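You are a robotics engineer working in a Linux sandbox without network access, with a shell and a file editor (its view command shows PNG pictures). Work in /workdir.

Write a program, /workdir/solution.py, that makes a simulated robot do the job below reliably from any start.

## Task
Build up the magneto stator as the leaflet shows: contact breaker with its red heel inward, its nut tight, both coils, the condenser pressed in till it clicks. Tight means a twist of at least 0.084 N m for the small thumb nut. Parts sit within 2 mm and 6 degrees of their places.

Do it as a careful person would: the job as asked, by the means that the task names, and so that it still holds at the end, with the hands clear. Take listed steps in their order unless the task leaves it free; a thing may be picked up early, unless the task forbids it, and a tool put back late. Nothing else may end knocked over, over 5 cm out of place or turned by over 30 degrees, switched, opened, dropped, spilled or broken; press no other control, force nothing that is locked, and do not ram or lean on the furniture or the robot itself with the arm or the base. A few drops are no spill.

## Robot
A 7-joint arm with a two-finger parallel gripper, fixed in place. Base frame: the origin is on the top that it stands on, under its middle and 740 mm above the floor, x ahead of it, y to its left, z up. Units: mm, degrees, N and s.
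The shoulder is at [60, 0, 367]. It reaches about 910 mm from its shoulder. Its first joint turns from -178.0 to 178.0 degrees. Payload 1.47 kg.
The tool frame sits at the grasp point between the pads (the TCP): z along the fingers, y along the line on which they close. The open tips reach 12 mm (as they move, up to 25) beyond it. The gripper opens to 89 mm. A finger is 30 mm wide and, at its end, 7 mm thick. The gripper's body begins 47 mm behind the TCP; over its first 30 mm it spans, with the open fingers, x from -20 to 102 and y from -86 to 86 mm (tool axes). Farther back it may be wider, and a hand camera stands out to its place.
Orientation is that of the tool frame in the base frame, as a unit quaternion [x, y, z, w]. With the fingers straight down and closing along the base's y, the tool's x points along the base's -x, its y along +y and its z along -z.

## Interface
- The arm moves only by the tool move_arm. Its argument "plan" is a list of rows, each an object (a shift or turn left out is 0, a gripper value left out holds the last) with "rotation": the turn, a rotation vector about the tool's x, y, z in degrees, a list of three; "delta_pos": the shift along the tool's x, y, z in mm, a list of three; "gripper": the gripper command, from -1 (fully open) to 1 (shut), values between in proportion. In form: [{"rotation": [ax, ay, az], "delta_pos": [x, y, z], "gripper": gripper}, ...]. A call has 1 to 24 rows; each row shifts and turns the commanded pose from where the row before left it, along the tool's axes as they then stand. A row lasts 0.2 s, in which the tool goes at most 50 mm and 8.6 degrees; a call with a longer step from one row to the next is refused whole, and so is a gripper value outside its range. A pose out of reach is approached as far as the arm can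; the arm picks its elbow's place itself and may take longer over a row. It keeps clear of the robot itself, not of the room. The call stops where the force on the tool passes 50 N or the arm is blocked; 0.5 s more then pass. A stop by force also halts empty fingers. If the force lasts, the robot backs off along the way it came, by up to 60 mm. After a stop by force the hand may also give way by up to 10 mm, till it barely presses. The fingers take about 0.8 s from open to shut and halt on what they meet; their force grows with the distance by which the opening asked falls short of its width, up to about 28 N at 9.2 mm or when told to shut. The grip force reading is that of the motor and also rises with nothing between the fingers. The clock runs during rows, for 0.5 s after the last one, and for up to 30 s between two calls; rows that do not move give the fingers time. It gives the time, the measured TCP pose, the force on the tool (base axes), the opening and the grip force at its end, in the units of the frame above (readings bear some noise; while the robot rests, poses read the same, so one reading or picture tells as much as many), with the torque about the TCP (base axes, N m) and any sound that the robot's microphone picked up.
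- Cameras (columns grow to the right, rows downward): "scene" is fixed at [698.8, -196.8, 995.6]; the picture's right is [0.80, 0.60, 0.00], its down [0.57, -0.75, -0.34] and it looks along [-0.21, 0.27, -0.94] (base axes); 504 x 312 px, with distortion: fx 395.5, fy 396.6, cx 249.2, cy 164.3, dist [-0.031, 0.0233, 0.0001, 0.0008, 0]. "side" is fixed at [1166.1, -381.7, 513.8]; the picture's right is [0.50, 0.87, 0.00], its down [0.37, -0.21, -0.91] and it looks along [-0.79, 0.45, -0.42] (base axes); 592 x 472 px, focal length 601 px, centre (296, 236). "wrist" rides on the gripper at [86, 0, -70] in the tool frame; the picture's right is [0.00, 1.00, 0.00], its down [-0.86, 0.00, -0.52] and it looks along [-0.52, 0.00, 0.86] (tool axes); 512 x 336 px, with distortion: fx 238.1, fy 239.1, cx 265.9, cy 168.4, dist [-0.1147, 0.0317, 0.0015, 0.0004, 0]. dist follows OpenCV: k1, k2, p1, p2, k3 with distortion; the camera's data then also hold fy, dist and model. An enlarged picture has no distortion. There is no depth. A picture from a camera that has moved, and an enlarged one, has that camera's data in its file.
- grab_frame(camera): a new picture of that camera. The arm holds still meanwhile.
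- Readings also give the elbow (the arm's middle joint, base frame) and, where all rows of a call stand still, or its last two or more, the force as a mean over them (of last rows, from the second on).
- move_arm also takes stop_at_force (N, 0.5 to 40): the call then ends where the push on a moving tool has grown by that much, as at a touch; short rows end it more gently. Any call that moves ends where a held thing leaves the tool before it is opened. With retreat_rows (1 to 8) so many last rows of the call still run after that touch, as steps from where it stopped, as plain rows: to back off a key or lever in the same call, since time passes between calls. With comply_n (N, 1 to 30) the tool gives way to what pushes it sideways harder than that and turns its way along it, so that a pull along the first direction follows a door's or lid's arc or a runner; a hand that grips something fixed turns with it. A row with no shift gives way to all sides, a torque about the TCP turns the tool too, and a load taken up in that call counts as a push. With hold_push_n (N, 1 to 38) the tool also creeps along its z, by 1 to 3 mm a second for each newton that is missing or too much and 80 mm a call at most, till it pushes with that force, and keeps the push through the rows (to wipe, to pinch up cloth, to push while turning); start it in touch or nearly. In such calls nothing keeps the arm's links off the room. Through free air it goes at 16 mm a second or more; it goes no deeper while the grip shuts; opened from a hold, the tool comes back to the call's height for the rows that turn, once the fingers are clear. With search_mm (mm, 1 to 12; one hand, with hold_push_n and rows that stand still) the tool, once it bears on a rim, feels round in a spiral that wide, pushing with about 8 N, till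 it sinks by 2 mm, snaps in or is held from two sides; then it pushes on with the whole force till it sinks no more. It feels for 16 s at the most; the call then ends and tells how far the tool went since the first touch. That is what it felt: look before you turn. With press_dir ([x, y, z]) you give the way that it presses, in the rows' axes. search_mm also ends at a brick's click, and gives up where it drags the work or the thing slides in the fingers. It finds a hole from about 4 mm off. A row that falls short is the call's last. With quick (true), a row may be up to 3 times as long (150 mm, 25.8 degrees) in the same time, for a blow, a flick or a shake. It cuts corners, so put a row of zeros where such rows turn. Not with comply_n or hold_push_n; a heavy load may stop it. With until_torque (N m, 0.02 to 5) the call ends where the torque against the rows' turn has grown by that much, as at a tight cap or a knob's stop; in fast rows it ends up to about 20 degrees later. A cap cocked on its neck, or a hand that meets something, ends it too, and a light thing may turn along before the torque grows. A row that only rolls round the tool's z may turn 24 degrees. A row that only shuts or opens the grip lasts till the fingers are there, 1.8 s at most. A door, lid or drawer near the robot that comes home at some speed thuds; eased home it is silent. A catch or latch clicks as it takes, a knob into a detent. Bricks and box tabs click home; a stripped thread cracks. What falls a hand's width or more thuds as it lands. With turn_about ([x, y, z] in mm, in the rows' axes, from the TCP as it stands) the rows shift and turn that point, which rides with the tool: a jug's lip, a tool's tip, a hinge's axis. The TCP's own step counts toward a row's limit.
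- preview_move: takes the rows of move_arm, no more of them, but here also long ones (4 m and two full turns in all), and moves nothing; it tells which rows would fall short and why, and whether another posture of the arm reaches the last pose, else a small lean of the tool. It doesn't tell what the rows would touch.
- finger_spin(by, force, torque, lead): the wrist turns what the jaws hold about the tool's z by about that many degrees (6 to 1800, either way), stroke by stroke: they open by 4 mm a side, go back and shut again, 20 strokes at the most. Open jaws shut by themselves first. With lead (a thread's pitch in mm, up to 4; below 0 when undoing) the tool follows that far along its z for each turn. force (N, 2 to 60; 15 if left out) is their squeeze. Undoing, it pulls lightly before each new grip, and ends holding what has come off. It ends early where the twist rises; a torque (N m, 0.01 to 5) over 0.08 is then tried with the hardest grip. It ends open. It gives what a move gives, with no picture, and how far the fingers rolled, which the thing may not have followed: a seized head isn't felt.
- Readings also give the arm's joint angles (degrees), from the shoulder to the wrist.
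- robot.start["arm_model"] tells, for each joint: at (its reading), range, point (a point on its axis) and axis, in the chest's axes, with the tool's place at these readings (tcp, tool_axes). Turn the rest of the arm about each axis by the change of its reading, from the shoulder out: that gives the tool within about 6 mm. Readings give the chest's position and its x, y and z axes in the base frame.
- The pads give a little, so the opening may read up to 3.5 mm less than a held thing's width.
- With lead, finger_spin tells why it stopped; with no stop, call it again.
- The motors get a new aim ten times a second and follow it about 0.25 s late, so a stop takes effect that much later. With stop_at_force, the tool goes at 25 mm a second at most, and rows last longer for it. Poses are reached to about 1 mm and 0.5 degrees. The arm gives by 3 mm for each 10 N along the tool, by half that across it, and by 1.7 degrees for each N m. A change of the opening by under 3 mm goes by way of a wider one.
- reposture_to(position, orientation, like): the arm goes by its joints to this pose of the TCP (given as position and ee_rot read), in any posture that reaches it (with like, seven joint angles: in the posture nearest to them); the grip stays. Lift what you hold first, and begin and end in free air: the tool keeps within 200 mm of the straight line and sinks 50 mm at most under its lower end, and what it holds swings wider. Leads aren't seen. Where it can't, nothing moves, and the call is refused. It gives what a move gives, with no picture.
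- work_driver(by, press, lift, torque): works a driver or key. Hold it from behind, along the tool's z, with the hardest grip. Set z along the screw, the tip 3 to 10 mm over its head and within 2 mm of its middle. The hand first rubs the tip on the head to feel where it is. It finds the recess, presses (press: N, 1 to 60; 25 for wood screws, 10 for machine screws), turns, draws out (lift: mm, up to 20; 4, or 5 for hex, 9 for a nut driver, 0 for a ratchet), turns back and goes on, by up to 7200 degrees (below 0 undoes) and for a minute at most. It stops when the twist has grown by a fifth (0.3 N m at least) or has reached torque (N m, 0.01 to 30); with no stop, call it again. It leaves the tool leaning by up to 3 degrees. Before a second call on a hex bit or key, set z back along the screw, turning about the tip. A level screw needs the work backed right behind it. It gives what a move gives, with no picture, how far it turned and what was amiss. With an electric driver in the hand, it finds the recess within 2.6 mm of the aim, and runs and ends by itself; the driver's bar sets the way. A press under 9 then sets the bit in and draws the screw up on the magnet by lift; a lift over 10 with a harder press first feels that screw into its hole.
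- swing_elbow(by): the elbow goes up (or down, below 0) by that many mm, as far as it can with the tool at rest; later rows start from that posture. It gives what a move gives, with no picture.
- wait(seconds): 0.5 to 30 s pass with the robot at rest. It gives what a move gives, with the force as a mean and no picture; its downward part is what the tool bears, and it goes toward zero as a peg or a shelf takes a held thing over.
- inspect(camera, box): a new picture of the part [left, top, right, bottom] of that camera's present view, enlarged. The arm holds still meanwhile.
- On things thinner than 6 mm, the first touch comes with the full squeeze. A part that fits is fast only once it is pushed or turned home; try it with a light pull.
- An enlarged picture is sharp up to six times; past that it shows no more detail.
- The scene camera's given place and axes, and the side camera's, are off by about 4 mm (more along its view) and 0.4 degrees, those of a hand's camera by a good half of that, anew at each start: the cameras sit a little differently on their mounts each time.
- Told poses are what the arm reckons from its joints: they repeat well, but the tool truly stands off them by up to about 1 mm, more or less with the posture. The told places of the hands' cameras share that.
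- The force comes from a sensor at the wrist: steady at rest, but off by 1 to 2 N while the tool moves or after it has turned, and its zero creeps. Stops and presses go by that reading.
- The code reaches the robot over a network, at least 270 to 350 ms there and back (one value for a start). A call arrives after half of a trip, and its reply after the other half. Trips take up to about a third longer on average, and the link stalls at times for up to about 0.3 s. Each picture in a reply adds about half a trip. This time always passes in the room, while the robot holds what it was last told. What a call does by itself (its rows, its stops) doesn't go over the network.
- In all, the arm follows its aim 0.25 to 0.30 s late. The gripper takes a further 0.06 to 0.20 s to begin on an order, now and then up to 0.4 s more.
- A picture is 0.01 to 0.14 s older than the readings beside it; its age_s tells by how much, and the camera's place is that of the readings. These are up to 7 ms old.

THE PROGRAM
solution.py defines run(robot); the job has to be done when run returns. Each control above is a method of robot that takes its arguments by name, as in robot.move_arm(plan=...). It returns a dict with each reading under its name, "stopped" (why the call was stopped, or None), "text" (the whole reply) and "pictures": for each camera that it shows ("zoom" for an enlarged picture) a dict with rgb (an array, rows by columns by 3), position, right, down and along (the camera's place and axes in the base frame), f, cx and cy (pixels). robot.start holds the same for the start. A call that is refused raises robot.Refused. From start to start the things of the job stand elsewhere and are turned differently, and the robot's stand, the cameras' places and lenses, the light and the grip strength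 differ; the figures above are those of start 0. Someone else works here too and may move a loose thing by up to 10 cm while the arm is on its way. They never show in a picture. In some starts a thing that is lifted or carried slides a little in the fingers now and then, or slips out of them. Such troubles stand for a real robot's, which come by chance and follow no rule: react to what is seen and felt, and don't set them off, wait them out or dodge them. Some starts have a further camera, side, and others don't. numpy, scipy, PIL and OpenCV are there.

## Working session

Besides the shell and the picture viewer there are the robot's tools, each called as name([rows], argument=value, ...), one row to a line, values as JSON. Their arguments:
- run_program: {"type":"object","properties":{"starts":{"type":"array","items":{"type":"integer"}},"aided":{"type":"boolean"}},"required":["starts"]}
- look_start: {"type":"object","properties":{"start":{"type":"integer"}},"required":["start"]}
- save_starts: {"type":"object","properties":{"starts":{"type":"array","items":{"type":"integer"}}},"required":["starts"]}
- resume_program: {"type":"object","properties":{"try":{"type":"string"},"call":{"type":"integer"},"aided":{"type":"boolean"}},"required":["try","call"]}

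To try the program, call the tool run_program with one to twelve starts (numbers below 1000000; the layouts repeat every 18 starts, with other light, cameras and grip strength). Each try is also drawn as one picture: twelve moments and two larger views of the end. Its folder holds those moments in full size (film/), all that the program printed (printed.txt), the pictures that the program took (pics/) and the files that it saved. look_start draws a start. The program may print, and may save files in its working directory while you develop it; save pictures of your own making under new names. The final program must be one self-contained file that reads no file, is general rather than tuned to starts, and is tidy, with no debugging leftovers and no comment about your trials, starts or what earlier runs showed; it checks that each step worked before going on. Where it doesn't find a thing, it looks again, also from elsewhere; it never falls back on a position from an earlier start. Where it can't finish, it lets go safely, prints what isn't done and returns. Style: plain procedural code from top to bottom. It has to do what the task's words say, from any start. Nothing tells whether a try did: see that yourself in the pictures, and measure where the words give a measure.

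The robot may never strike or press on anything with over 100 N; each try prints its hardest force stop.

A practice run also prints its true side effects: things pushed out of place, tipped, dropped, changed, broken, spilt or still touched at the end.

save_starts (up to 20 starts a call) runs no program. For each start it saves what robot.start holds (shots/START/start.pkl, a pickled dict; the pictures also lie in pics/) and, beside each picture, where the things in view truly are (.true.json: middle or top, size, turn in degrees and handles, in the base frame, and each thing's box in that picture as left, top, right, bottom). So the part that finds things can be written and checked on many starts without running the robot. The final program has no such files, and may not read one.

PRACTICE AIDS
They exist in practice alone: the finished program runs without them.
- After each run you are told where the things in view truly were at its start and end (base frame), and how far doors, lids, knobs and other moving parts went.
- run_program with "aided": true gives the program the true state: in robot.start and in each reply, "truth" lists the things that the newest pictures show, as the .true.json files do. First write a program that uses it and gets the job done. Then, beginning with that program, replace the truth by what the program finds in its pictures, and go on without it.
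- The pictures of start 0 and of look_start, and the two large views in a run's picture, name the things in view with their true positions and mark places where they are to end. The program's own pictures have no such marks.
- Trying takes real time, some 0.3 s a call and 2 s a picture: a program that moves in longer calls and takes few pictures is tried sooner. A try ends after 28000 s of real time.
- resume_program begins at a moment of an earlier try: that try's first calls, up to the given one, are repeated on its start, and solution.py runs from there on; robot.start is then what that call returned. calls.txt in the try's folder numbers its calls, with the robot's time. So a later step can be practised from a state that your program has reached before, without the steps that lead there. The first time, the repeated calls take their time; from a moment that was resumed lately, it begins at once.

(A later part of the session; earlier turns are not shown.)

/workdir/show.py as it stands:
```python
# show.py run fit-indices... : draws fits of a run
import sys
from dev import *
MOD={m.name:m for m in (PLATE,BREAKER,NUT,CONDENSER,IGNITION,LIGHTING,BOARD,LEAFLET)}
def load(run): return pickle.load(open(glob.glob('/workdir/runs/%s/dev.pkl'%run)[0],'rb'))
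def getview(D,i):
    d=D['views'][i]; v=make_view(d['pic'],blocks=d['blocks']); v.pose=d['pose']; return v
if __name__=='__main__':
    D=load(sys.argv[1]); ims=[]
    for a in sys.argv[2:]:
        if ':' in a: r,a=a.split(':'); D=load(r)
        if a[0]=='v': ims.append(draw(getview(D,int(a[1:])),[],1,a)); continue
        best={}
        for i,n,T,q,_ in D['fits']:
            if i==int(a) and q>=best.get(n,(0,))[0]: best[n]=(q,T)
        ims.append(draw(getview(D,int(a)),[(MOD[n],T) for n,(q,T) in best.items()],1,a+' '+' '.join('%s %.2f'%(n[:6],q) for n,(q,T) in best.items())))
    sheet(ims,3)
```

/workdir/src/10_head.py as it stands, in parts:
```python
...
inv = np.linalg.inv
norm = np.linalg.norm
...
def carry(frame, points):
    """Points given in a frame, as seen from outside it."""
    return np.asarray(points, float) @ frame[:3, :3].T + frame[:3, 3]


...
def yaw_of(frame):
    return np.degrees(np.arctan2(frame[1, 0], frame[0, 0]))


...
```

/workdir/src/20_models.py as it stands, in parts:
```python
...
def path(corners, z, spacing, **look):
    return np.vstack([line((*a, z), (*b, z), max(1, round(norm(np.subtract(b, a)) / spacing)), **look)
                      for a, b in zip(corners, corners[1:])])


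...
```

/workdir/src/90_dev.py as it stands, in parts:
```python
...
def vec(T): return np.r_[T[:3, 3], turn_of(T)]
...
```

View /workdir/my/a.png

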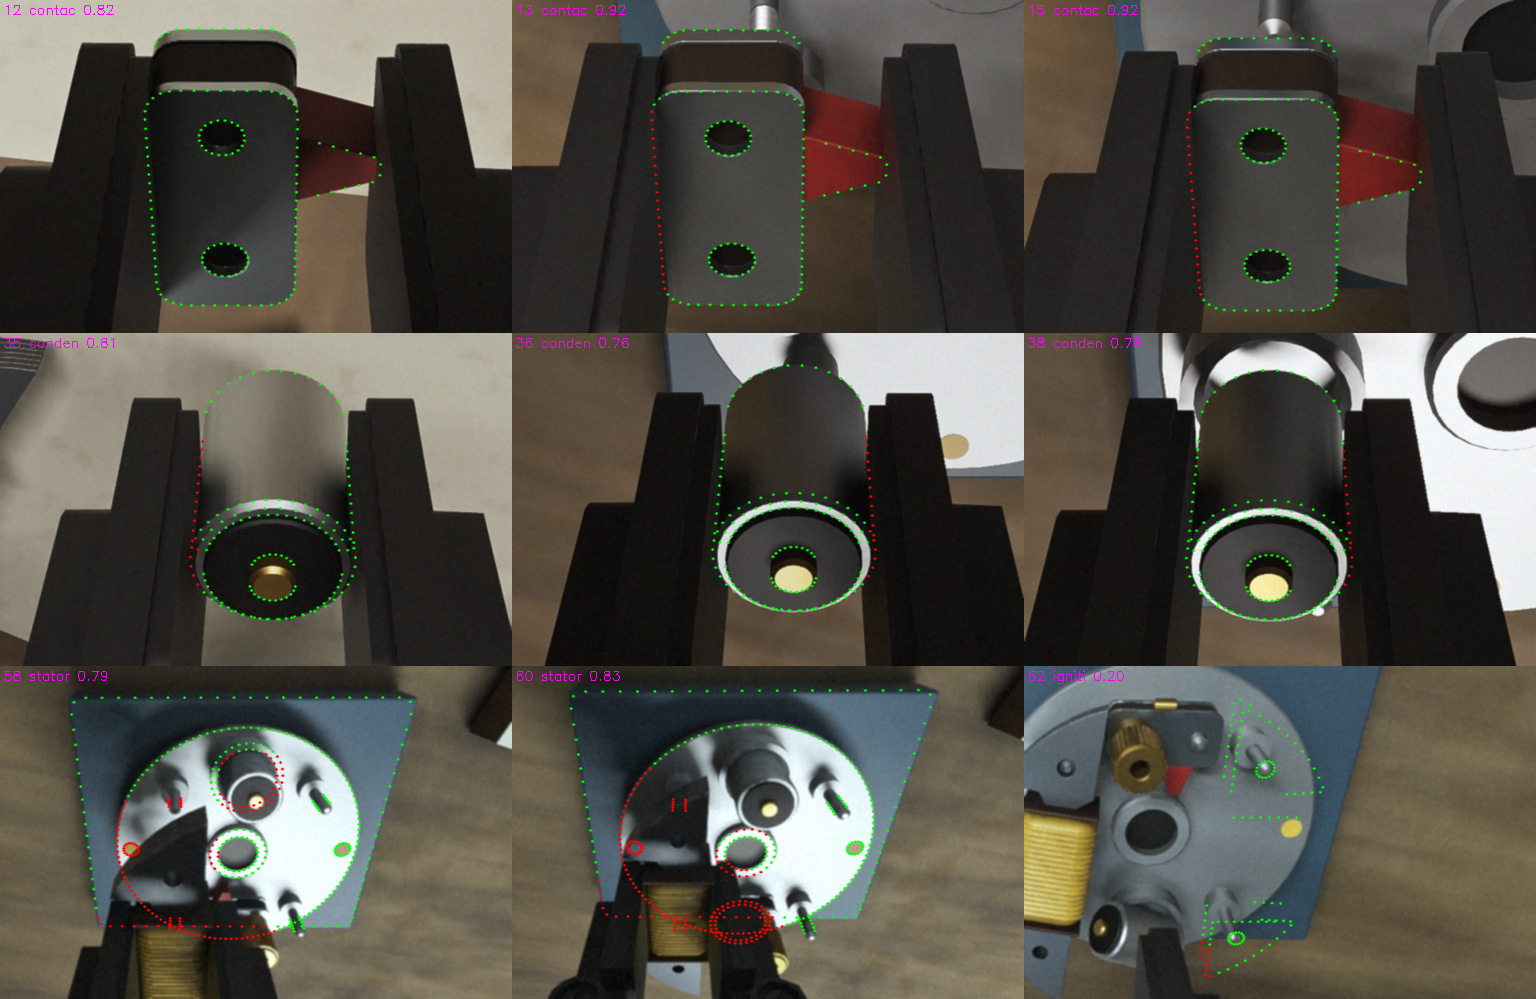

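```bash
cd /workdir; cat > /tmp/a.py <<'E'
import sys; sys.path.insert(0,'/workdir')
from show import *
for run,idx in (('010_start2',[11,12,13,15,21,22,23,25,34,35,36,38,46,47,48,50]),('010_start5',[30,31,32,34,45,46,47,49,69,71,73,75,77])):
    D=load(run); c0=None
    for i in idx:
        d=D['views'][i]; c=inv(d['tool'])@d['pose']
        if c0 is None: c0=c
        f=[x for x in D['fits'] if x[0]==i]; b=max(f,key=lambda x:x[3])
        ih=inv(d['pose']@inv(c0))@b[2]
        print(i,b[1][:8],'cam',vec(inv(c0)@c),'inhand(cam)',ih[:3,3],'op',d['opening'],'age',d['pic'].get('age_s'))
E
python3 /tmp/a.py; grep -n -B4 -A1 'v36\] held\|v13\] held' runs/010_start2/dev.txt | cut -c1-150
```

```text
11 contact  cam [ 0.  0. -0. -0.  0. -0.] inhand(cam) [-2.43 -3.93 27.36] op 23.6 age 0.033
12 contact  cam [ 0.5  -0.    0.23  0.   -0.03 -0.02] inhand(cam) [-2.48 -3.93 27.39] op 23.6 age 0.037
13 contact  cam [-1.51 -1.55 -0.91 -0.15 -0.02  0.02] inhand(cam) [-2.72 -3.96 27.62] op 23.6 age 0.053
15 contact  cam [-1.6  -1.71 -0.72 -0.17 -0.03 -0.01] inhand(cam) [-2.44 -3.91 27.36] op 23.6 age 0.045
21 thumb nu cam [-0.95 -2.24 -1.45 -0.16 -0.08 -0.08] inhand(cam) [-1.76  0.77 37.22] op 13.2 age 0.038
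22 thumb nu cam [-1.2  -1.86 -1.34 -0.18 -0.07 -0.05] inhand(cam) [-1.76  0.82 37.16] op 13.2 age 0.026
23 thumb nu cam [ 1.55 -1.36 -0.48 -0.07 -0.1  -0.01] inhand(cam) [-1.83  0.75 37.18] op 13.2 age 0.036
25 thumb nu cam [ 1.16 -1.21 -0.47 -0.08 -0.07  0.04] inhand(cam) [-2.06  0.78 37.4 ] op 13.2 age 0.035
34 condense cam [-1.23 -1.64 -1.12 -0.13 -0.06  0.01] inhand(cam) [-0.89  0.37 37.62] op 18.0 age 0.028
35 condense cam [-1.94 -0.85 -1.71 -0.18 -0.16 -0.03] inhand(cam) [-1.18  0.34 37.93] op 18.0 age 0.053
36 condense cam [ 1.51 -0.97 -0.78  0.01 -0.06 -0.01] inhand(cam) [-1.21  0.36 38.02] op 18.0 age 0.045
38 condense cam [ 1.25 -1.14 -0.3   0.01 -0.07 -0.  ] inhand(cam) [-1.11  0.36 37.91] op 18.0 age 0.026
46 ignition cam [-0.62  0.52 -0.32 -0.03  0.02 -0.  ] inhand(cam) [-2.95  0.08 31.64] op 20.0 age 0.028
47 ignition cam [-0.07  0.17 -0.29 -0.02  0.02 -0.01] inhand(cam) [-2.63  0.14 31.36] op 20.0 age 0.043
48 ignition cam [ 0.29 -2.38 -1.22 -0.14 -0.15 -0.02] inhand(cam) [-2.2   0.18 30.81] op 20.0 age 0.055
50 ignition cam [ 0.2  -2.82 -0.49 -0.15 -0.07 -0.02] inhand(cam) [-1.48 -0.02 30.15] op 20.0 age 0.034
30 thumb nu cam [ 0.  0.  0. -0. -0. -0.] inhand(cam) [ 0.58  0.76 37.  ] op 12.8 age 0.033
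31 thumb nu cam [ 0.57  0.03  0.05  0.13 -0.08  0.14] inhand(cam) [ 0.36  0.71 37.17] op 12.8 age 0.039
32 thumb nu cam [-2.08  0.64  0.63 -0.08  0.05  0.11] inhand(cam) [ 0.44  0.71 37.15] op 12.8 age 0.036
34 thumb nu cam [-2.    1.08  0.32 -0.04  0.06  0.11] inhand(cam) [ 0.44  0.76 37.16] op 12.8 age 0.041
45 condense cam [ 0.46  0.53  0.52  0.02 -0.09  0.14] inhand(cam) [-0.06  1.4  38.17] op 18.1 age 0.023
46 condense cam [ 0.06  0.75 -0.04  0.02 -0.09  0.12] inhand(cam) [ 0.24  1.35 37.87] op 18.1 age 0.029
47 condense cam [-2.29  0.88  0.27  0.02  0.07  0.1 ] inhand(cam) [ 0.14  1.27 37.95] op 18.1 age 0.025
49 condense cam [-1.78  1.08  0.39  0.03  0.03  0.17] inhand(cam) [ 0.21  1.32 37.91] op 18.1 age 0.043
69 lighting cam [0.07 1.14 0.46 0.09 0.06 0.11] inhand(cam) [ 0.85  1.48 31.53] op 19.9 age 0.026
71 lighting cam [-2.02 -1.07 -0.24  0.03  0.05  0.11] inhand(cam) [ 0.36  1.52 31.9 ] op 19.9 age 0.02
73 lighting cam [ 0.12  0.57  0.42  0.02 -0.09  0.19] inhand(cam) [ 0.66  1.53 31.65] op 19.9 age 0.031
75 lighting cam [-2.21 -0.68 -0.42 -0.08  0.05  0.17] inhand(cam) [ 0.43  1.56 31.77] op 19.9 age 0.031
77 lighting cam [ 0.21  0.73  0.61  0.   -0.03  0.15] inhand(cam) [ 0.74  1.51 31.48] op 19.9 age 0.042
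31-  > move_a5 t47 p[241.0, 212.9, 109.8] F[-0.1, 0.1, 0.0] Tz0.0 op23.6/28  
32-[v12] held contact breaker 0.82 [ 0.17  0.43 -0.24 -0.13 -0.21 -0.07] 0.74 [ 2.73  0.57 -2.62  0.44 -1.97  0.08]
33-  > repost t53 p[479.3, 183.8, 104.6] F[-1.6, -1.6, 0.5] Tz0.03 op23.6/28  
34-  > wait t54 p[480.5, 183.9, 104.5] F[-1.6, -1.8, 0.6] Tz0.02 op23.6/28  
35:[v13] held contact breaker 0.92 [-1.41 -2.01  0.18  0.12 -0.04  0.07] 0.92 [-1.53 -2.01  0.29  0.13  0.03  0.07]
36-[v14] spot stator plate 20 0.81 [-0.22  0.14  1.    0.16  0.01 -0.17]
--
145-  > move_a5 t321 p[671.4, 225.2, 111.6] F[0.4, 0.5, -0.3] Tz0.0 op18.0/27  
146-[v35] held condenser 0.81 [-0.6   0.96  0.84  0.16  0.04 -0.1 ] 0.81 [-0.43  0.98  1.02  0.19  0.03 -0.2 ]
147-  > repost t326 p[425.3, 164.2, 114.7] F[0.7, 0.6, -0.5] Tz0.0 op18.0/28  
148-  > wait t327 p[425.3, 164.3, 114.6] F[0.9, 0.5, -0.4] Tz0.0 op18.0/28  
149:[v36] held condenser 0.19 [ 2.   -2.59 -0.   -0.96 -0.33  0.02] 0.76 [-0.03 -3.71 -1.24 -0.13 -0.27  0.4 ]
150-[v37] spot stator plate 20 0.72 [-0.34 -0.07 -0.86 -0.07  0.07  0.15]
```

```bash
cd /workdir; cat > /tmp/a.py <<'E'
import sys; sys.path.insert(0,'/workdir')
from show import *
for run in ('010_start2','010_start5','010_start14','010_start13'):
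    D=load(run); print(run)
    rows=[]
    for i,d in enumerate(D['views']):
        p=d['pic']; P=np.array(p['position']); T=d['tool']
        if norm(P-T[:3,3])>200: continue
        e=P-carry(T,(86,0,-70)); rows.append((i,T,e))
    A=np.vstack([np.hstack([T[:3,:3],np.eye(3)]) for i,T,e in rows[1:]]); b=np.concatenate([e for i,T,e in rows[1:]])
    x=np.linalg.lstsq(np.vstack([A,1e-2*np.eye(6)]),np.r_[b,np.zeros(6)],rcond=None)[0]; r=(b-A@x).reshape(-1,3)
    print('tool-frame',x[:3],'base',x[3:],'rms',r.std(0),'max',abs(r).max(0),'first',rows[0][0],rows[0][2])
    if run=='010_start2':
        for (i,T,e),rr in list(zip(rows[1:],r))[:40:2]: print(i,T[:3,3],round(yaw_of(T)),e,rr)
E
python3 /tmp/a.py; cat start0/pics/000_wrist.json; ls runs/010_start2/pics | head -5
```

```text
010_start2
tool-frame [-0.38  0.02 -0.28] base [ 1.42  0.42 -0.64] rms [0.18 0.2  0.29] max [0.56 0.45 1.16] first 1 [ 1.7  0.4 -0.6]
6 [452.3 179.1 104.8] -95 [ 1.34  0.8  -0.29] [-0.11  0.    0.07]
8 [453.5 176.3 105.1] 144 [ 1.67  0.38 -0.4 ] [-0.07  0.17 -0.04]
10 [239.5 218.  109.4] -178 [ 1.55  0.41 -0.36] [-0.26 -0.04  0.  ]
12 [241.  212.9 109.8] -178 [ 1.98  0.7  -0.43] [ 0.18  0.25 -0.07]
14 [480.5 183.9 104.5] -68 [ 1.25  0.61 -0.26] [-0.02 -0.16  0.1 ]
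16 [477.7 183.9  81.8] -68 [ 1.35  0.6  -0.39] [ 0.09 -0.16 -0.03]
18 [476.8 183.4 106.3] -68 [ 1.53  1.12 -0.12] [0.27 0.36 0.24]
20 [251.9 286.  112.1] -30 [ 1.02  0.57 -0.3 ] [-0.07 -0.03  0.06]
22 [251.1 285.8 112.3] -30 [ 0.88  0.73 -0.04] [-0.2   0.14  0.32]
24 [480.4 195.5 115.4] 112 [ 1.72  0.16 -0.57] [ 0.13  0.08 -0.21]
26 [478.  194.4  90.5] 112 [ 1.41 -0.09 -0.4 ] [-0.18 -0.16 -0.03]
28 [478.1 194.4  79. ] -35 [ 1.06  0.54 -0.33] [-0.04 -0.09  0.03]
30 [477.5 192.9 124.9] -66 [ 1.71  1.02 -0.58] [ 0.46  0.26 -0.22]
32 [672.  228.1 112.9] -60 [ 1.1   0.77 -0.21] [-0.12  0.03  0.15]
34 [671.1 226.4  57.2] -60 [ 1.    0.47 -0.11] [-0.22 -0.27  0.25]
36 [425.3 164.3 114.6] 112 [ 1.77  0.01 -0.06] [ 0.18 -0.07  0.3 ]
38 [421.7 163.2  82. ] 112 [ 1.57 -0.19 -0.56] [-0.02 -0.27 -0.2 ]
40 [421.5 162.3 113. ] 112 [ 1.74  0.22 -0.98] [ 0.16  0.15 -0.63]
42 [162.5 253.7 106.3] -157 [ 1.74  0.68 -0.61] [-0.06  0.08 -0.19]
44 [186.8 256.9 100.1] -157 [ 1.8   0.54 -0.48] [-0.04 -0.07  0.06]
010_start5
tool-frame [-0.3  -0.02 -1.06] base [-1.21  0.67 -1.45] rms [0.17 0.18 0.19] max [0.42 0.4  0.46] first 1 [-0.9   0.79 -0.2 ]
010_start14
tool-frame [-0.34  0.    1.03] base [-0.65 -1.26  0.63] rms [0.17 0.19 0.13] max [0.35 0.36 0.33] first 1 [-0.22 -1.47 -0.66]
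010_start13
tool-frame [-0.33  0.03  0.16] base [ 1.09 -0.44 -0.07] rms [0.25 0.2  0.22] max [0.77 0.72 0.52] first 1 [ 1.1 -0.4 -0.4]
{"position": [259.2, -270.6, 344.1], "right": [0.0029, 1.0, 0.0028], "down": [0.856, -0.004, 0.517], "along": [0.517, 0.001, -0.856], "f": 238.1, "cx": 265.9, "cy": 168.4, "fy": 239.1, "dist": [-0.1147, 0.0317, 0.0015, 0.0004, 0], "model": "radial", "age_s": 0.045}000_scene.json
000_scene.png
000_side.json
000_side.png
000_wrist.json
```

```bash
cd /workdir/runs; sed -n '13450,13490p' 010_start14/dev.txt | cut -c1-170; sed -n '/seated contact/,$p' 010_start8/dev.txt | grep -v ' AL \| ST ' | cut -c1-170 | head -50 | tail -22; head -3 010_start8/calls.txt | cut -c1-300; tail -22 010_start8/calls.txt | cut -c1-200
```

```text
  > move_a1 t7246 p[425.3, 189.4, 87.1] F[-0.1, 0.0, -0.3] Tz0.0 op12.8/22  
[v26] ST 5 [ 1.29 -0.41  4.86] [ 0.2 -0.4  0. ] [ 0.39 -0.76  0.  ] True
  > move_a1 t7247 p[425.3, 189.4, 87.1] F[-0.1, 0.1, -0.3] Tz0.0 op12.8/22  
[v26] ST 5 [ 1.29 -0.41  4.86] [ 0.2 -0.3  0. ] [ 0.39 -0.76  0.  ] True
  > move_a1 t7248 p[425.3, 189.4, 87.1] F[-0.1, 0.1, -0.1] Tz0.0 op12.8/22  
[v26] ST 5 [ 1.29 -0.41  4.86] [ 0.2 -0.3  0.2] [ 0.39 -0.76  0.  ] True
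  > move_a1 t7250 p[425.3, 189.4, 87.1] F[0.0, 0.0, -0.2] Tz0.0 op12.8/21  
[v26] ST 5 [ 1.29 -0.41  4.86] [ 0.3 -0.4  0.1] [ 0.39 -0.76  0.  ] True
  > move_a1 t7251 p[425.3, 189.4, 87.1] F[-0.2, 0.2, -0.2] Tz0.0 op12.8/22  
[v26] ST 5 [ 1.29 -0.41  4.86] [ 0.1 -0.2  0.1] [ 0.39 -0.76  0.  ] True
  > move_a1 t7252 p[425.3, 189.4, 87.1] F[-0.1, 0.0, -0.2] Tz-0.01 op12.8/22  
[v26] ST 5 [ 1.29 -0.41  4.86] [ 0.2 -0.4  0.1] [ 0.39 -0.76  0.  ] True
  > move_a1 t7253 p[425.3, 189.4, 87.1] F[0.0, 0.1, -0.1] Tz0.0 op12.8/22  
[v26] ST 5 [ 1.29 -0.41  4.86] [ 0.3 -0.3  0.2] [ 0.39 -0.76  0.  ] True
  > move_a1 t7254 p[425.3, 189.4, 87.1] F[0.0, -0.1, -0.3] Tz0.0 op12.8/22  
[v26] ST 5 [ 1.29 -0.41  4.86] [ 0.3 -0.5  0. ] [ 0.39 -0.76  0.  ] True
  > move_a1 t7255 p[425.3, 189.4, 87.1] F[-0.1, 0.0, -0.2] Tz0.0 op12.8/22  
[v26] ST 5 [ 1.29 -0.41  4.86] [ 0.2 -0.4  0.1] [ 0.39 -0.76  0.  ] True
  > move_a1 t7256 p[425.3, 189.4, 87.1] F[0.0, 0.0, -0.3] Tz0.0 op12.8/22  
[v26] ST 5 [ 1.29 -0.41  4.86] [ 0.3 -0.4  0. ] [ 0.39 -0.76  0.  ] True
  > move_a1 t7257 p[425.3, 189.4, 87.1] F[-0.1, 0.1, -0.2] Tz0.0 op12.8/22  
[v26] ST 5 [ 1.29 -0.41  4.86] [ 0.2 -0.3  0.1] [ 0.39 -0.76  0.  ] True
  > move_a1 t7258 p[425.3, 189.4, 87.1] F[-0.1, 0.0, -0.1] Tz0.0 op12.8/22  
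[v26] ST 5 [ 1.29 -0.41  4.86] [ 0.2 -0.4  0.2] [ 0.39 -0.76  0.  ] True
  > move_a1 t7259 p[425.3, 189.4, 87.1] F[0.0, -0.1, -0.2] Tz0.01 op12.8/22  
[v26] ST 5 [ 1.29 -0.41  4.86] [ 0.3 -0.5  0.1] [ 0.39 -0.76  0.  ] True
  > move_a1 t7260 p[425.3, 189.4, 87.1] F[-0.1, 0.0, -0.1] Tz0.0 op12.8/22  
[v26] ST 5 [ 1.29 -0.41  4.86] [ 0.2 -0.4  0.2] [ 0.39 -0.76  0.  ] True
  > move_a1 t7261 p[425.3, 189.4, 87.1] F[0.0, 0.1, -0.1] Tz0.0 op12.8/22  
[v26] ST 5 [ 1.26 -0.34  4.86] [ 0.3 -0.3  0.2] [ 0.39 -0.76  0.  ] True
  > move_a1 t7262 p[425.3, 189.4, 87.1] F[0.0, 0.1, -0.1] Tz0.0 op12.8/22  
[v26] ST 5 [ 1.25 -0.33  4.86] [ 0.3 -0.3  0.2] [ 0.39 -0.76  0.  ] True
  > move_a1 t7263 p[425.3, 189.4, 87.1] F[-0.1, 0.0, -0.3] Tz0.0 op12.8/23  
[v26] ST 5 [ 1.26 -0.34  4.86] [ 0.2 -0.4  0. ] [ 0.39 -0.76  0.  ] True
  > move_a1 t7264 p[425.3, 189.4, 87.1] F[-0.2, 0.0, -0.2] Tz-0.01 op12.8/22  
[v26] ST 5 [ 1.29 -0.41  4.86] [ 0.1 -0.4  0.1] [ 0.39 -0.76  0.  ] True
  > move_a1 t7266 p[425.3, 189.4, 87.1] F[-0.1, 0.0, -0.2] Tz0.0 op12.8/22  
[v26] ST 5 [ 1.29 -0.41  4.86] [ 0.2 -0.4  0.1] [ 0.39 -0.76  0.  ] True
  > move_a1 t7267 p[425.3, 189.4, 87.1] F[-0.2, 0.0, -0.1] Tz0.0 op12.8/22  
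[v26] ST 5 [ 1.29 -0.41  4.86] [ 0.1 -0.4  0.2] [ 0.39 -0.76  0.  ] True
  > move_a1 t7268 p[425.3, 189.4, 87.1] F[0.0, 0.0, -0.2] Tz0.0 op12.8/21  
  > move_a3 t113 p[236.4, 420.5, 87.4] F[-0.1, 0.0, -0.2] Tz0.0 op12.7/28  
  > move_a2 t114 p[236.5, 421.0, 85.7] F[-0.1, -0.1, -0.1] Tz0.01 op12.7/28  
  > move_a2 t115 p[236.2, 421.1, 85.3] F[-0.8, -0.3, 1.6] Tz0.0 op12.7/28  
  > move_a3 t117 p[236.1, 421.2, 85.2] F[-1.3, -0.4, 2.7] Tz0.0 op12.7/28  
  > move_a3 t118 p[235.9, 421.2, 84.9] F[-2.0, -1.2, 4.9] Tz0.0 op12.7/28  
  > move_a3 t120 p[235.6, 421.1, 84.7] F[-1.6, -1.3, 5.1] Tz-0.01 op12.7/28  
  > move_a2 t121 p[234.9, 420.7, 82.1] F[-0.6, 0.6, 0.4] Tz0.01 op12.7/28 stopped in row 2: the force on the tool changed by as much as was asked; the commanded pose now 
  > move_a3 t123 p[235.7, 420.7, 82.2] F[-0.3, 0.0, -0.1] Tz0.0 op20.0/0  
  > move_a1 t124 p[236.1, 420.5, 83.5] F[-0.3, -0.2, -0.4] Tz0.0 op20.0/0  
  > finger t184 p[235.2, 421.8, 81.1] F[-0.6, -0.9, 1.9] Tz0.0 op20.0/0  fingers rolled: 1060.0 / strokes: 7
  > wait t186 p[235.2, 421.8, 81.1] F[-0.4, -1.1, 1.9] Tz0.01 op20.0/0  
[v27] nut 0.79 [-0.51  0.38  1.34  0.18  0.06 -0.04] False
  > move_a1 t188 p[236.5, 420.3, 81.0] F[-0.5, -1.3, 1.9] Tz0.0 op20.0/0  
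  > finger t256 p[235.5, 421.1, 78.4] F[0.2, 0.2, -0.2] Tz0.0 op20.0/0  fingers rolled: 988.0 / strokes: 7
  > wait t258 p[235.5, 421.1, 78.4] F[0.3, 0.3, -0.1] Tz0.0 op20.0/0  
[v28] nut 0.80 [-0.76  0.19 -0.68 -0.08  0.07  0.05] False
  > move_a1 t259 p[236.2, 420.6, 79.4] F[0.0, -0.1, -0.2] Tz0.0 op20.0/0  
  > finger t286 p[235.1, 421.5, 79.1] F[0.0, -0.2, 0.0] Tz0.0 op20.0/0 it turns too hard, or the strokes slip, at about 0.12 N m fingers rolled: 181.0 / strokes: 4
  > wait t288 p[235.1, 421.5, 79.1] F[0.0, -0.3, 0.1] Tz0.0 op20.0/0  
[v29] nut 0.81 [-0.8   0.15 -0.72 -0.    0.15  0.03] False
  > move_a1 t290 p[236.1, 420.7, 80.0] F[-0.1, -0.2, 0.1] Tz0.0 op20.0/0  
  > finger t343 p[235.1, 420.7, 79.9] F[-0.4, -1.4, 2.5] Tz0.0 op12.7/28 the arm has no room for the strokes fingers rolled: 310.0 / strokes: 7
1 1.1 s move_arm
2 1.4 s inspect
3 2.2 s inspect
95 256.2 s finger_spin
96 257.5 s wait
97 257.8 s inspect
98 259.2 s move_arm
99 286.5 s finger_spin
100 287.8 s wait
101 288.2 s inspect
102 289.6 s move_arm
103 342.8 s finger_spin
104 344.1 s wait
105 344.5 s inspect
106 345.9 s move_arm
107 364.7 s finger_spin
108 366.0 s wait
109 366.3 s inspect
110 367.7 s move_arm
111 386.3 s finger_spin
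112 387.6 s wait
113 387.9 s inspect
114 389.3 s move_arm
115 390.0 s inspect
116 390.4 s inspect
```

View /workdir/runs/010_start8/film.png

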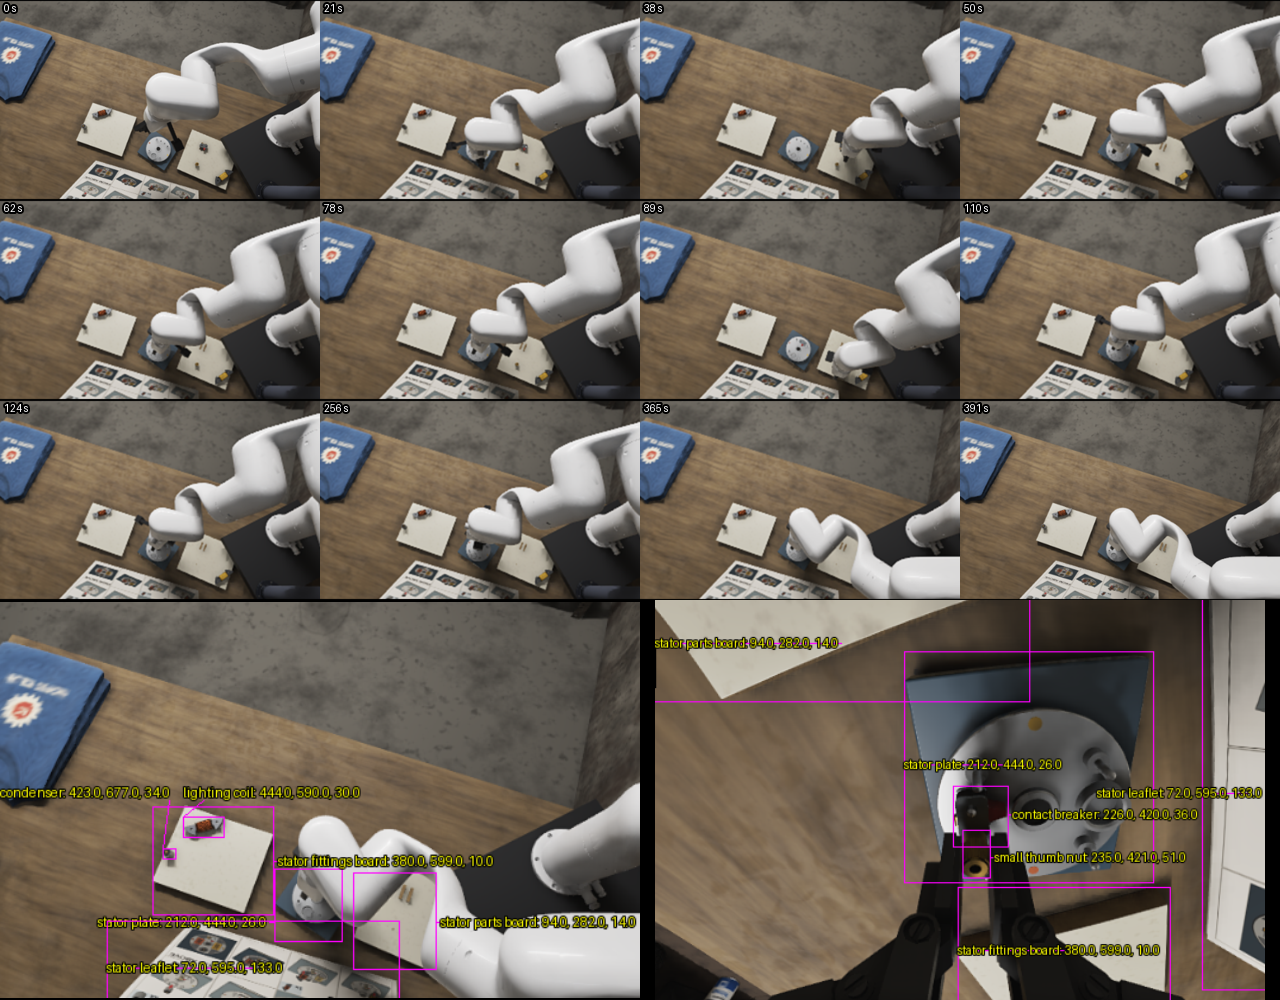

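```bash
cd /workdir/runs; grep -n '' 010_start14/dev.txt | grep -v 'move_a1 t.* op12.8\|ST 5 ' | tail -190 | grep -v ' AL ' | cut -c1-190 | awk 'NR<=34 || NR>=95'
```

```text
76:[v17] spot stator plate 10 0.81 [ 0.32  0.16  0.   -0.03  0.05 -0.  ]
77:[v18] seated contact breaker 0.79 [ 0.09 -0.11  0.25 -0.17 -0.1  -0.5 ]
78:  > move_a3 t81 p[431.4, 193.9, 105.0] F[-0.2, -0.3, -0.4] Tz0.0 op60.5/0  
79:[v18] grip thumb nut 0.06 0.00 [ 23.23  56.09   0.    78.     0.    45.92 -21.77]
80:  > repost t83 p[655.8, 255.7, 111.5] F[0.0, -0.2, -0.4] Tz0.0 op60.5/0  
81:  > wait t84 p[655.9, 256.2, 112.4] F[-0.2, -0.1, -0.3] Tz0.01 op60.5/0  
82:[v19] spot thumb nut 25 0.84 [-0.01  0.14 -0.13 -0.05  0.07 -0.75]
83:[v20] spot thumb nut 3 0.86 [ 0.37  0.13  0.02  0.12 -0.11  7.28]
84:[v20] grip thumb nut 0.01 0.00 [ 23.24  56.19   0.    77.83   0.    45.99 -21.76]
85:  > move_a3 t87 p[655.9, 256.2, 112.4] F[-0.1, 0.1, -0.3] Tz0.01 op24.5/0  
86:  > move_a1 t89 p[656.2, 256.3, 80.7] F[0.1, 0.0, -0.6] Tz0.0 op24.5/0  
87:  > move_a5 t90 p[656.1, 255.8, 57.4] F[0.1, 0.0, 0.1] Tz0.01 op24.5/0  
88:  > move_a3 t92 p[656.0, 255.8, 57.5] F[-0.1, 0.0, 0.0] Tz0.01 op12.8/23  
89:[v21] held thumb nut 0.70 [-0.48 -0.67  0.37 -0.38  0.14  0.03] 0.70 [-0.05 -0.73  0.75 -0.58 -0.04  0.04]
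90:  > move_a5 t95 p[656.2, 255.7, 112.1] F[0.4, 0.0, -0.5] Tz0.0 op13.2/10  
91:[v22] held thumb nut 0.30 [ 2.6   0.99 -0.3   0.68 -0.1  -0.01] 0.71 [ 0.35  1.1  -3.43  2.68  0.01 -0.14]
92:  > repost t100 p[422.9, 187.4, 118.7] F[-0.7, 2.4, 1.1] Tz0.01 op13.2/22  
93:  > wait t101 p[423.1, 187.2, 118.6] F[-0.8, 2.3, 1.2] Tz0.01 op13.2/22  
94:[v23] held thumb nut 0.77 [ 2.62  0.54  0.02 -0.13  0.   -0.08] 0.77 [ 2.78  0.56  0.23 -0.12  0.1  -0.18]
95:[v24] spot stator plate 20 0.78 [ 0.24 -0.32  0.96  0.11 -0.11  0.03]
96:  > move_a1 t104 p[423.2, 189.5, 119.6] F[-0.6, 2.4, 1.0] Tz0.01 op13.2/22  
97:  > move_a3 t106 p[424.0, 189.8, 95.7] F[-0.2, -0.1, -0.2] Tz0.0 op13.2/22  
98:[v25] held thumb nut 0.77 [ 0.41 -0.22  0.19  0.02 -0.14 -0.06] 0.77 [ 0.52 -0.2   0.32  0.04 -0.1  -0.14]
99:[v26] spot stator plate 4 0.74 [ 0.04 -0.08 -0.04 -0.03 -0.13  0.07]
100:  > move_a2 t108 p[423.7, 189.7, 94.4] F[-0.1, 0.0, 0.0] Tz0.01 op13.2/22  
102:  > move_a2 t110 p[423.8, 189.7, 93.5] F[0.0, -0.1, -0.1] Tz0.0 op13.2/21  
104:  > move_a2 t111 p[424.8, 189.7, 92.0] F[0.2, 0.3, -0.2] Tz0.0 op13.2/22  
106:  > move_a1 t112 p[423.2, 189.4, 92.0] F[0.2, 0.1, -0.3] Tz0.0 op13.2/22  
108:  > move_a1 t113 p[424.1, 190.4, 90.7] F[-0.3, 0.4, -0.3] Tz0.03 op13.2/22  
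110:  > move_a3 t114 p[424.6, 190.0, 90.6] F[-0.2, -0.1, -0.4] Tz0.0 op13.2/22  
111:[v26] ST 7.70 [0.59 0.19 8.36] [ 0.1 -0.5 -0.1] [0.32 0.09 0.  ] True
112:  > move_a2 t116 p[424.4, 189.7, 89.2] F[0.0, -0.2, -0.2] Tz0.01 op13.2/22  
113:[v26] ST 6.70 [ 0.39 -0.11  6.96] [ 0.3 -0.6  0.1] [0.32 0.09 0.  ] True
114:  > move_a2 t117 p[424.3, 189.8, 88.3] F[-0.1, 0.0, -0.4] Tz0.0 op13.2/22  
13549:  > wait t7553 p[422.7, 188.1, 79.8] F[0.3, 0.0, 0.2] Tz0.01 op20.0/0  
13550:[v31] nut 0.81 [-0.31  0.18 -0.34 -0.14  0.03 -0.13] False
13551:  > move_a1 t7554 p[421.2, 187.9, 79.7] F[0.4, -0.1, 0.2] Tz0.0 op20.0/0  
13552:  > finger t7586 p[422.4, 188.5, 79.9] F[0.1, 1.5, 1.2] Tz0.02 op20.0/0  fingers rolled: 400.0 / strokes: 3
13553:  > wait t7588 p[422.4, 188.5, 79.9] F[0.0, 1.5, 1.1] Tz0.01 op20.0/0  
13554:[v32] nut 0.81 [-0.38  0.28 -0.75 -0.15 -0.1  -0.18] False
13555:  > move_a3 t7590 p[422.7, 189.0, 124.3] F[0.1, 1.4, 1.2] Tz0.0 op20.0/0  
13556:[v33] spot stator plate 10 0.81 [ 0.36  0.16  0.04  0.09 -0.02  0.09]
13557:[v34] seated thumb nut 0.80 [-0.69  0.37 -0.78 -0.2  -0.1  -0.14]
13558:  > move_a3 t7593 p[422.8, 189.0, 123.9] F[0.0, 1.5, 1.1] Tz0.01 op60.0/0  
13559:[v34] grip condenser 0.07 0.00 [ -3.64  14.49   0.   159.74   0.01   5.78 161.37]
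13560:  > repost t7596 p[370.5, -20.0, 113.4] F[-0.1, 1.7, 1.8] Tz0.0 op60.0/0  
13561:  > wait t7597 p[370.7, -19.8, 113.4] F[-0.1, 2.2, 1.3] Tz-0.01 op60.0/0  
13562:[v35] spot lighting coil 22 0.79 [ 6.23 -5.75 -0.24  0.04 -0.   -0.31]
13563:[v35] spot condenser 25 0.82 [ 1.99  8.32 -0.    0.09 -0.    3.99]
13564:[v36] spot condenser 3 0.81 [ 0.38  0.45 -0.55 -0.03  0.25 -5.07]
13565:[v36] grip condenser 0.02 0.00 [ -2.01  14.81   0.   159.35   0.01   5.85 162.99]
13566:  > repost t7600 p[373.5, -10.6, 112.2] F[-0.2, 2.0, 1.3] Tz0.01 op60.0/0  
13567:  > wait t7601 p[373.3, -10.8, 112.1] F[-0.1, 1.9, 1.6] Tz0.01 op60.0/0  
13568:[v37] spot lighting coil 22 0.76 [-0.15 -0.02 -0.23  0.09 -0.    0.21]
13569:[v37] spot condenser 25 0.80 [-0.24 -0.46 -0.02  0.03 -0.01 -4.72]
13570:[v38] spot condenser 3 0.82 [ 0.25  0.27 -0.25  0.05  0.21  9.46]
13571:[v38] grip condenser 0.01 0.00 [ -2.04  14.88   0.   159.33   0.01   5.79 162.96]
13572:  > move_a3 t7604 p[373.3, -10.8, 112.1] F[-0.2, 2.0, 1.5] Tz0.01 op30.0/0  
13573:  > move_a1 t7605 p[372.6, -11.5, 81.0] F[-0.2, 1.6, 1.4] Tz0.0 op30.0/0  
13574:  > move_a5 t7607 p[373.1, -11.2, 56.8] F[0.1, -0.1, 0.0] Tz0.01 op30.0/0  
13575:  > move_a3 t7609 p[372.8, -11.2, 56.7] F[0.1, -0.1, 0.0] Tz0.01 op18.0/22  
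13576:[v39] held condenser 0.71 [-0.05  0.62  0.26  0.17 -0.28 -0.15] 0.72 [ 0.    0.63  0.3   0.18 -0.28 -0.29]
13577:  > move_a5 t7612 p[373.3, -11.3, 112.0] F[0.0, 0.1, -0.3] Tz-0.01 op18.0/22  
13578:[v40] held condenser 0.76 [ 0.39  0.35  0.27 -0.01  0.08 -0.21] 0.77 [ 0.46  0.35  0.33 -0.01  0.08 -0.43]
13579:  > repost t7614 p[476.8, 157.8, 115.6] F[0.7, -1.6, -1.1] Tz0.01 op17.5/22  
13580:  > wait t7615 p[477.7, 157.3, 115.3] F[0.8, -1.5, -1.1] Tz0.02 op17.5/22  
13581:[v41] held condenser 0.71 [ 0.34 -1.06  0.13 -0.09  0.01 -0.05] 0.71 [ 0.37 -1.06  0.16 -0.09  0.01 -0.11]
13582:[v42] spot stator plate 20 0.85 [-0.6   0.29 -0.3  -0.11 -0.1  -0.08]
13583:  > move_a1 t7618 p[478.8, 156.9, 115.4] F[0.9, -1.5, -1.0] Tz0.0 op17.5/22  
13584:  > move_a5 t7620 p[479.0, 157.3, 81.4] F[-0.2, 0.0, -0.3] Tz0.0 op17.5/22  
13585:[v43] held condenser 0.73 [ 0.27 -0.25  0.01 -0.01  0.   -0.2 ] 0.73 [ 0.28 -0.25  0.02 -0.02  0.   -0.39]
13586:[v44] spot stator plate 4 0.79 [-0.02  0.01  0.02 -0.02 -0.11  0.01]
13587:  > move_a2 t7623 p[478.8, 157.1, 80.5] F[0.0, 0.0, -0.4] Tz-0.01 op17.5/22  
13589:  > move_a2 t7624 p[479.4, 158.0, 79.3] F[0.1, 0.0, -0.2] Tz0.0 op17.5/22  
13591:  > move_a2 t7625 p[480.0, 157.5, 78.1] F[-0.1, 0.0, -0.1] Tz0.01 op17.5/22  
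13593:  > move_a1 t7626 p[479.8, 156.5, 78.2] F[0.1, 0.2, -0.3] Tz-0.01 op17.5/22  
13595:  > move_a1 t7627 p[478.7, 157.3, 76.9] F[0.1, -0.2, -0.2] Tz0.0 op17.5/22  
13597:  > move_a3 t7629 p[479.3, 158.4, 75.9] F[-0.1, 0.1, -0.3] Tz0.0 op17.5/22  
13598:[v44] ST 7.70 [-0.17  1.06  7.68] [-0.2  0.3 -0.1] [0.46 0.21 0.  ] True
13599:  > move_a2 t7630 p[480.2, 157.6, 74.9] F[-0.1, -0.2, -0.2] Tz0.0 op17.5/22  
13600:[v44] ST 6.70 [0.73 0.26 6.68] [-0.2  0.   0. ] [0.46 0.21 0.  ] True
13601:  > move_a2 t7631 p[480.2, 157.7, 73.7] F[-0.3, -0.1, -0.2] Tz0.01 op17.5/22  
13602:[v44] ST 5.70 [0.73 0.36 5.48] [-0.4  0.1  0. ] [0.46 0.21 0.  ] True
13603:  > move_a2 t7633 p[480.4, 157.8, 73.7] F[-0.9, -0.1, 2.3] Tz0.0 op17.5/22  
13604:[v44] ST 4.70 [0.93 0.46 5.48] [-1.   0.1  2.5] [0.34 0.23 0.  ] True
13605:  > move_a3 t7634 p[480.1, 157.9, 73.4] F[-1.1, -0.1, 2.7] Tz0.01 op17.5/22  
13606:[v44] ST 3.70 [0.63 0.56 5.18] [-1.2  0.1  2.9] [0.19 0.24 0.  ] True
13607:  > move_a3 t7636 p[479.6, 157.9, 70.9] F[-0.3, 0.0, 0.0] Tz0.01 op17.5/22  
13608:[v44] ST 2.70 [0.13 0.56 2.68] [-0.4  0.2  0.2] [0.19 0.24 0.  ] True
13609:  > move_a3 t7637 p[479.7, 158.0, 68.8] F[0.0, 0.0, 0.4] Tz-0.01 op17.5/22  
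13610:[v44] ST -0.30 [0.23 0.66 0.58] [-0.1  0.2  0.6] [0.19 0.24 0.  ] True
13611:  > move_a2 t7638 p[479.4, 158.0, 67.9] F[-1.3, -0.2, 3.0] Tz0.0 op17.5/22  heard: snap
13612:[v44] ST -1.95 [-0.07  0.66 -0.32] [-1.4  0.   3.2] [0.01 0.24 0.  ] True
13613:  > move_a4 t7640 p[479.4, 158.0, 67.9] F[-4.2, -1.5, 10.0] Tz0.0 op17.5/22  
13614:[v44] ST -4.95 [-0.07  0.66 -0.32] [-4.3 -1.3 10.2] [-0.39  0.08  0.  ] True
13615:  > move_a2 t7641 p[479.4, 158.0, 67.9] F[-5.1, -1.8, 12.5] Tz0.01 op17.5/21  
13616:[v44] ST -7.95 [-0.07  0.66 -0.32] [-5.2 -1.6 12.7] [-0.79 -0.12  0.  ] True
13617:  > move_a1 t7642 p[479.4, 158.0, 67.9] F[0.0, 0.1, 0.3] Tz0.0 op17.5/22  
13618:  > move_a3 t7644 p[479.4, 158.0, 67.9] F[-0.1, 0.2, 0.1] Tz0.0 op23.5/0  
13619:  > move_a3 t7646 p[479.0, 157.0, 113.3] F[-0.1, 0.2, -0.2] Tz0.0 op23.5/0  
13620:[v45] spot stator plate 10 0.75 [ 0.17  0.05 -0.14 -0.07 -0.11 -0.02]
13621:[v46] seated condenser 0.86 [-0.76 -0.33 -0.74 -0.07 -0.19  0.32]
13622:  > move_a3 t7648 p[479.2, 157.0, 113.0] F[-0.2, 0.1, -0.1] Tz0.0 op59.5/0  
13623:[v46] grip ignition coil 21.19 9.43 [29.56 76.72  0.   42.02 -8.18 54.86 81.61]
13624:  > repost t7651 p[704.3, 347.3, 105.1] F[0.6, -2.1, -1.0] Tz0.04 op59.5/0  
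13625:  > wait t7653 p[704.5, 346.9, 105.6] F[0.6, -2.2, -1.1] Tz0.05 op59.5/0  
13626:[v47] spot ignition coil 25 0.80 [ 4.48 -6.71  0.23 -0.02 -0.03 -0.06]
13627:[v48] spot ignition coil 3 0.82 [ 0.14 -0.04  0.03 -0.08  0.03 -0.03]
13628:[v48] grip ignition coil 25.10 10.00 [27.37 73.62  0.   48.69  3.43 48.07 73.1 ]
13629:  > move_a3 t7656 p[704.5, 346.9, 105.5] F[0.7, -2.2, -1.1] Tz0.05 op31.5/0  
13630:  > move_a2 t7658 p[713.1, 346.0, 75.5] F[0.8, -2.4, -1.2] Tz0.06 op31.5/0  
13631:  > move_a5 t7660 p[716.0, 348.5, 52.0] F[0.0, 0.4, 0.2] Tz0.0 op31.5/0  
13632:  > move_a3 t7662 p[716.2, 348.5, 52.7] F[-0.3, 0.1, 2.5] Tz-0.01 op20.0/22  
13633:[v49] held ignition coil 0.69 [ 1.06  2.78  0.24 -1.49 -0.87  0.05] 0.75 [-2.19  2.86  3.23 -2.09  1.06 -0.02]
13634:  > move_a5 t7664 p[708.9, 342.0, 105.7] F[-0.2, 0.4, -1.0] Tz-0.01 op20.0/22  
13635:[v50] held ignition coil 0.63 [ 0.37 -0.72  0.06 -0.48  0.14 -0.05] 0.61 [ 3.62 -1.   -2.71 -1.29 -1.47 -0.1 ]
13636:  > repost t7667 p[562.2, 264.5, 111.6] F[0.1, -0.5, -0.5] Tz0.0 op0.0/18 the held thing left the tool; the commanded pose is now the measured one 
13637:  > wait t7668 p[563.3, 266.2, 112.5] F[-0.1, -0.2, 0.1] Tz0.0 op0.0/18  
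13638:[v50] TROUBLE stopped on the way
13639:cpu 32.6 wall 11746
```

View /workdir/runs/010_start14/film.png

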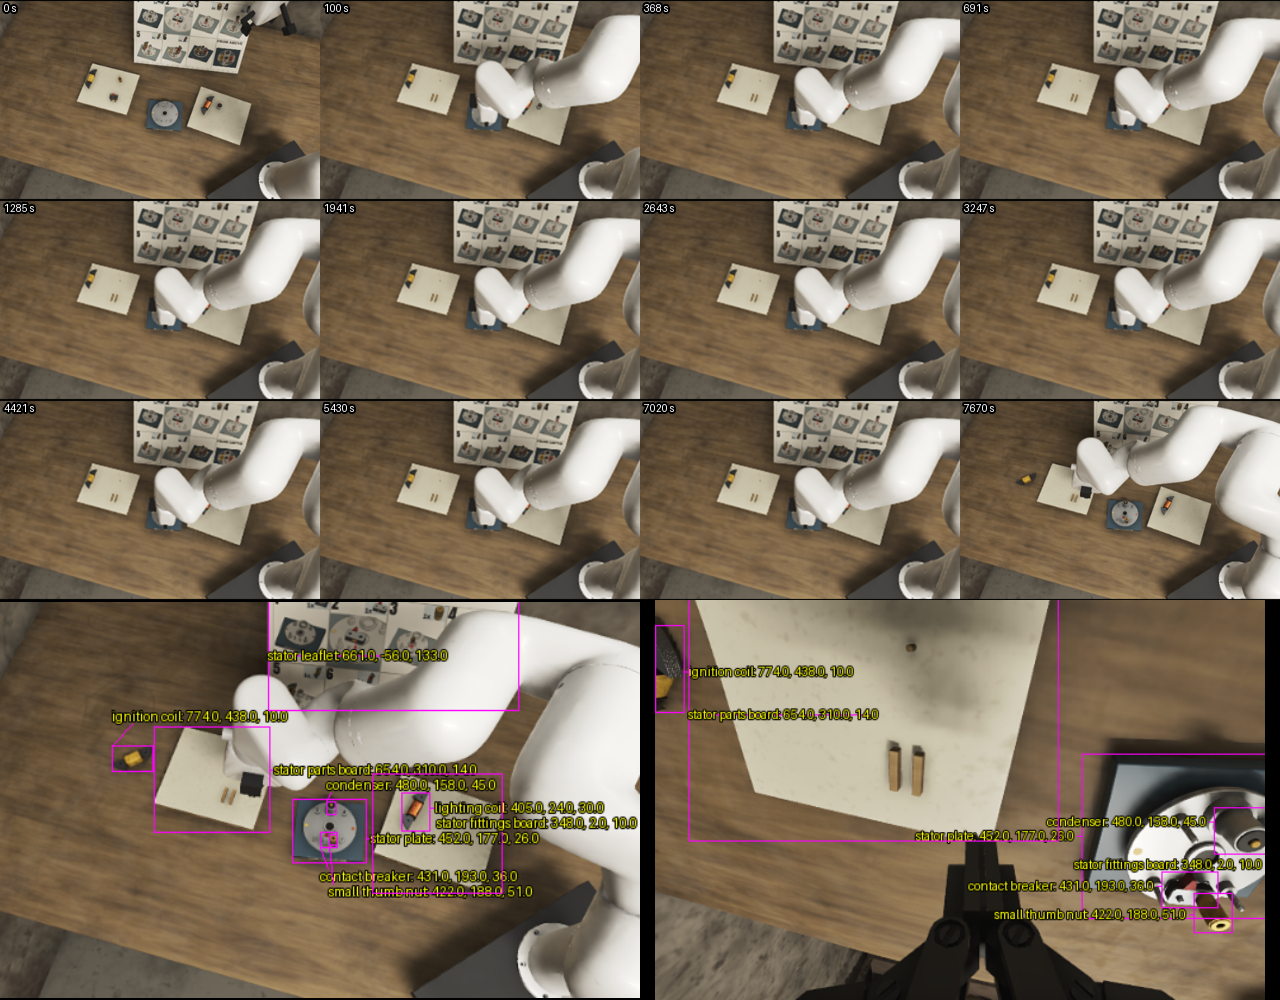

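```bash
cd /workdir; ls runs/010_start14/film; cat runs/010_start14/printed.txt | tail -5; python3 show.py 010_start14 48 49 50 v51 v52 v53 21 22 23; python3 - <<'E'
import json
t=json.load(open('/workdir/shots/14/pics/000_scene.true.json')) if __import__('os').path.exists('/workdir/shots/14/pics/000_scene.true.json') else None
print(json.dumps(t)[:2500] if t else __import__('os').listdir('/workdir/shots/14/pics'))
E
```

```text
00_0s.png
01_100s.png
02_368s.png
03_691s.png
04_1285s.png
05_1941s.png
06_2643s.png
07_3247s.png
08_4421s.png
09_5430s.png
10_7020s.png
11_7670s.png
stopped on the way
{"time_s": 0.0, "things": [{"name": "stator plate", "centre": [453.0, 178.0, 26.0], "size": [130.0, 112.0, 52.0], "yaw": -125.0, "tilt": 0, "foot_top_z": [0.0, 52.0], "box": [230, 155, 288, 205]}, {"name": "ignition coil", "centre": [723.0, 355.0, 30.0], "size": [26.0, 85.0, 20.0], "yaw": 42.0, "tilt": 0, "foot_top_z": [20.0, 40.0], "box": [133, 107, 153, 139]}, {"name": "lighting coil", "centre": [405.0, 24.0, 30.0], "size": [26.0, 85.0, 20.0], "yaw": 29.0, "tilt": 0, "foot_top_z": [20.0, 40.0], "box": [316, 150, 338, 180]}, {"name": "contact breaker", "centre": [607.0, 310.0, 32.0], "size": [30.0, 24.0, 10.0], "yaw": -128.0, "tilt": 0, "foot_top_z": [27.0, 37.0], "box": [172, 145, 186, 157]}, {"name": "small thumb nut", "centre": [657.0, 257.0, 31.0], "size": [13.0, 13.0, 21.0], "yaw": -136.0, "tilt": 0, "foot_top_z": [20.0, 41.0], "box": [186, 120, 192, 129]}, {"name": "condenser", "centre": [373.0, -10.0, 34.0], "size": [18.0, 18.0, 28.0], "yaw": -146.0, "tilt": 0, "foot_top_z": [20.0, 48.0], "box": [341, 161, 350, 171]}, {"name": "stator leaflet", "centre": [661.0, -56.0, 133.0], "size": [420.0, 193.0, 265.0], "yaw": -127.0, "tilt": 0, "foot_top_z": [0.0, 265.0], "box": [211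, -2, 400, 114]}, {"name": "stator fittings board", "centre": [348.0, 2.0, 10.0], "size": [200.0, 170.0, 20.0], "yaw": -141.0, "tilt": 0, "foot_top_z": [0.0, 20.0], "box": [293, 135, 395, 229]}]}
```

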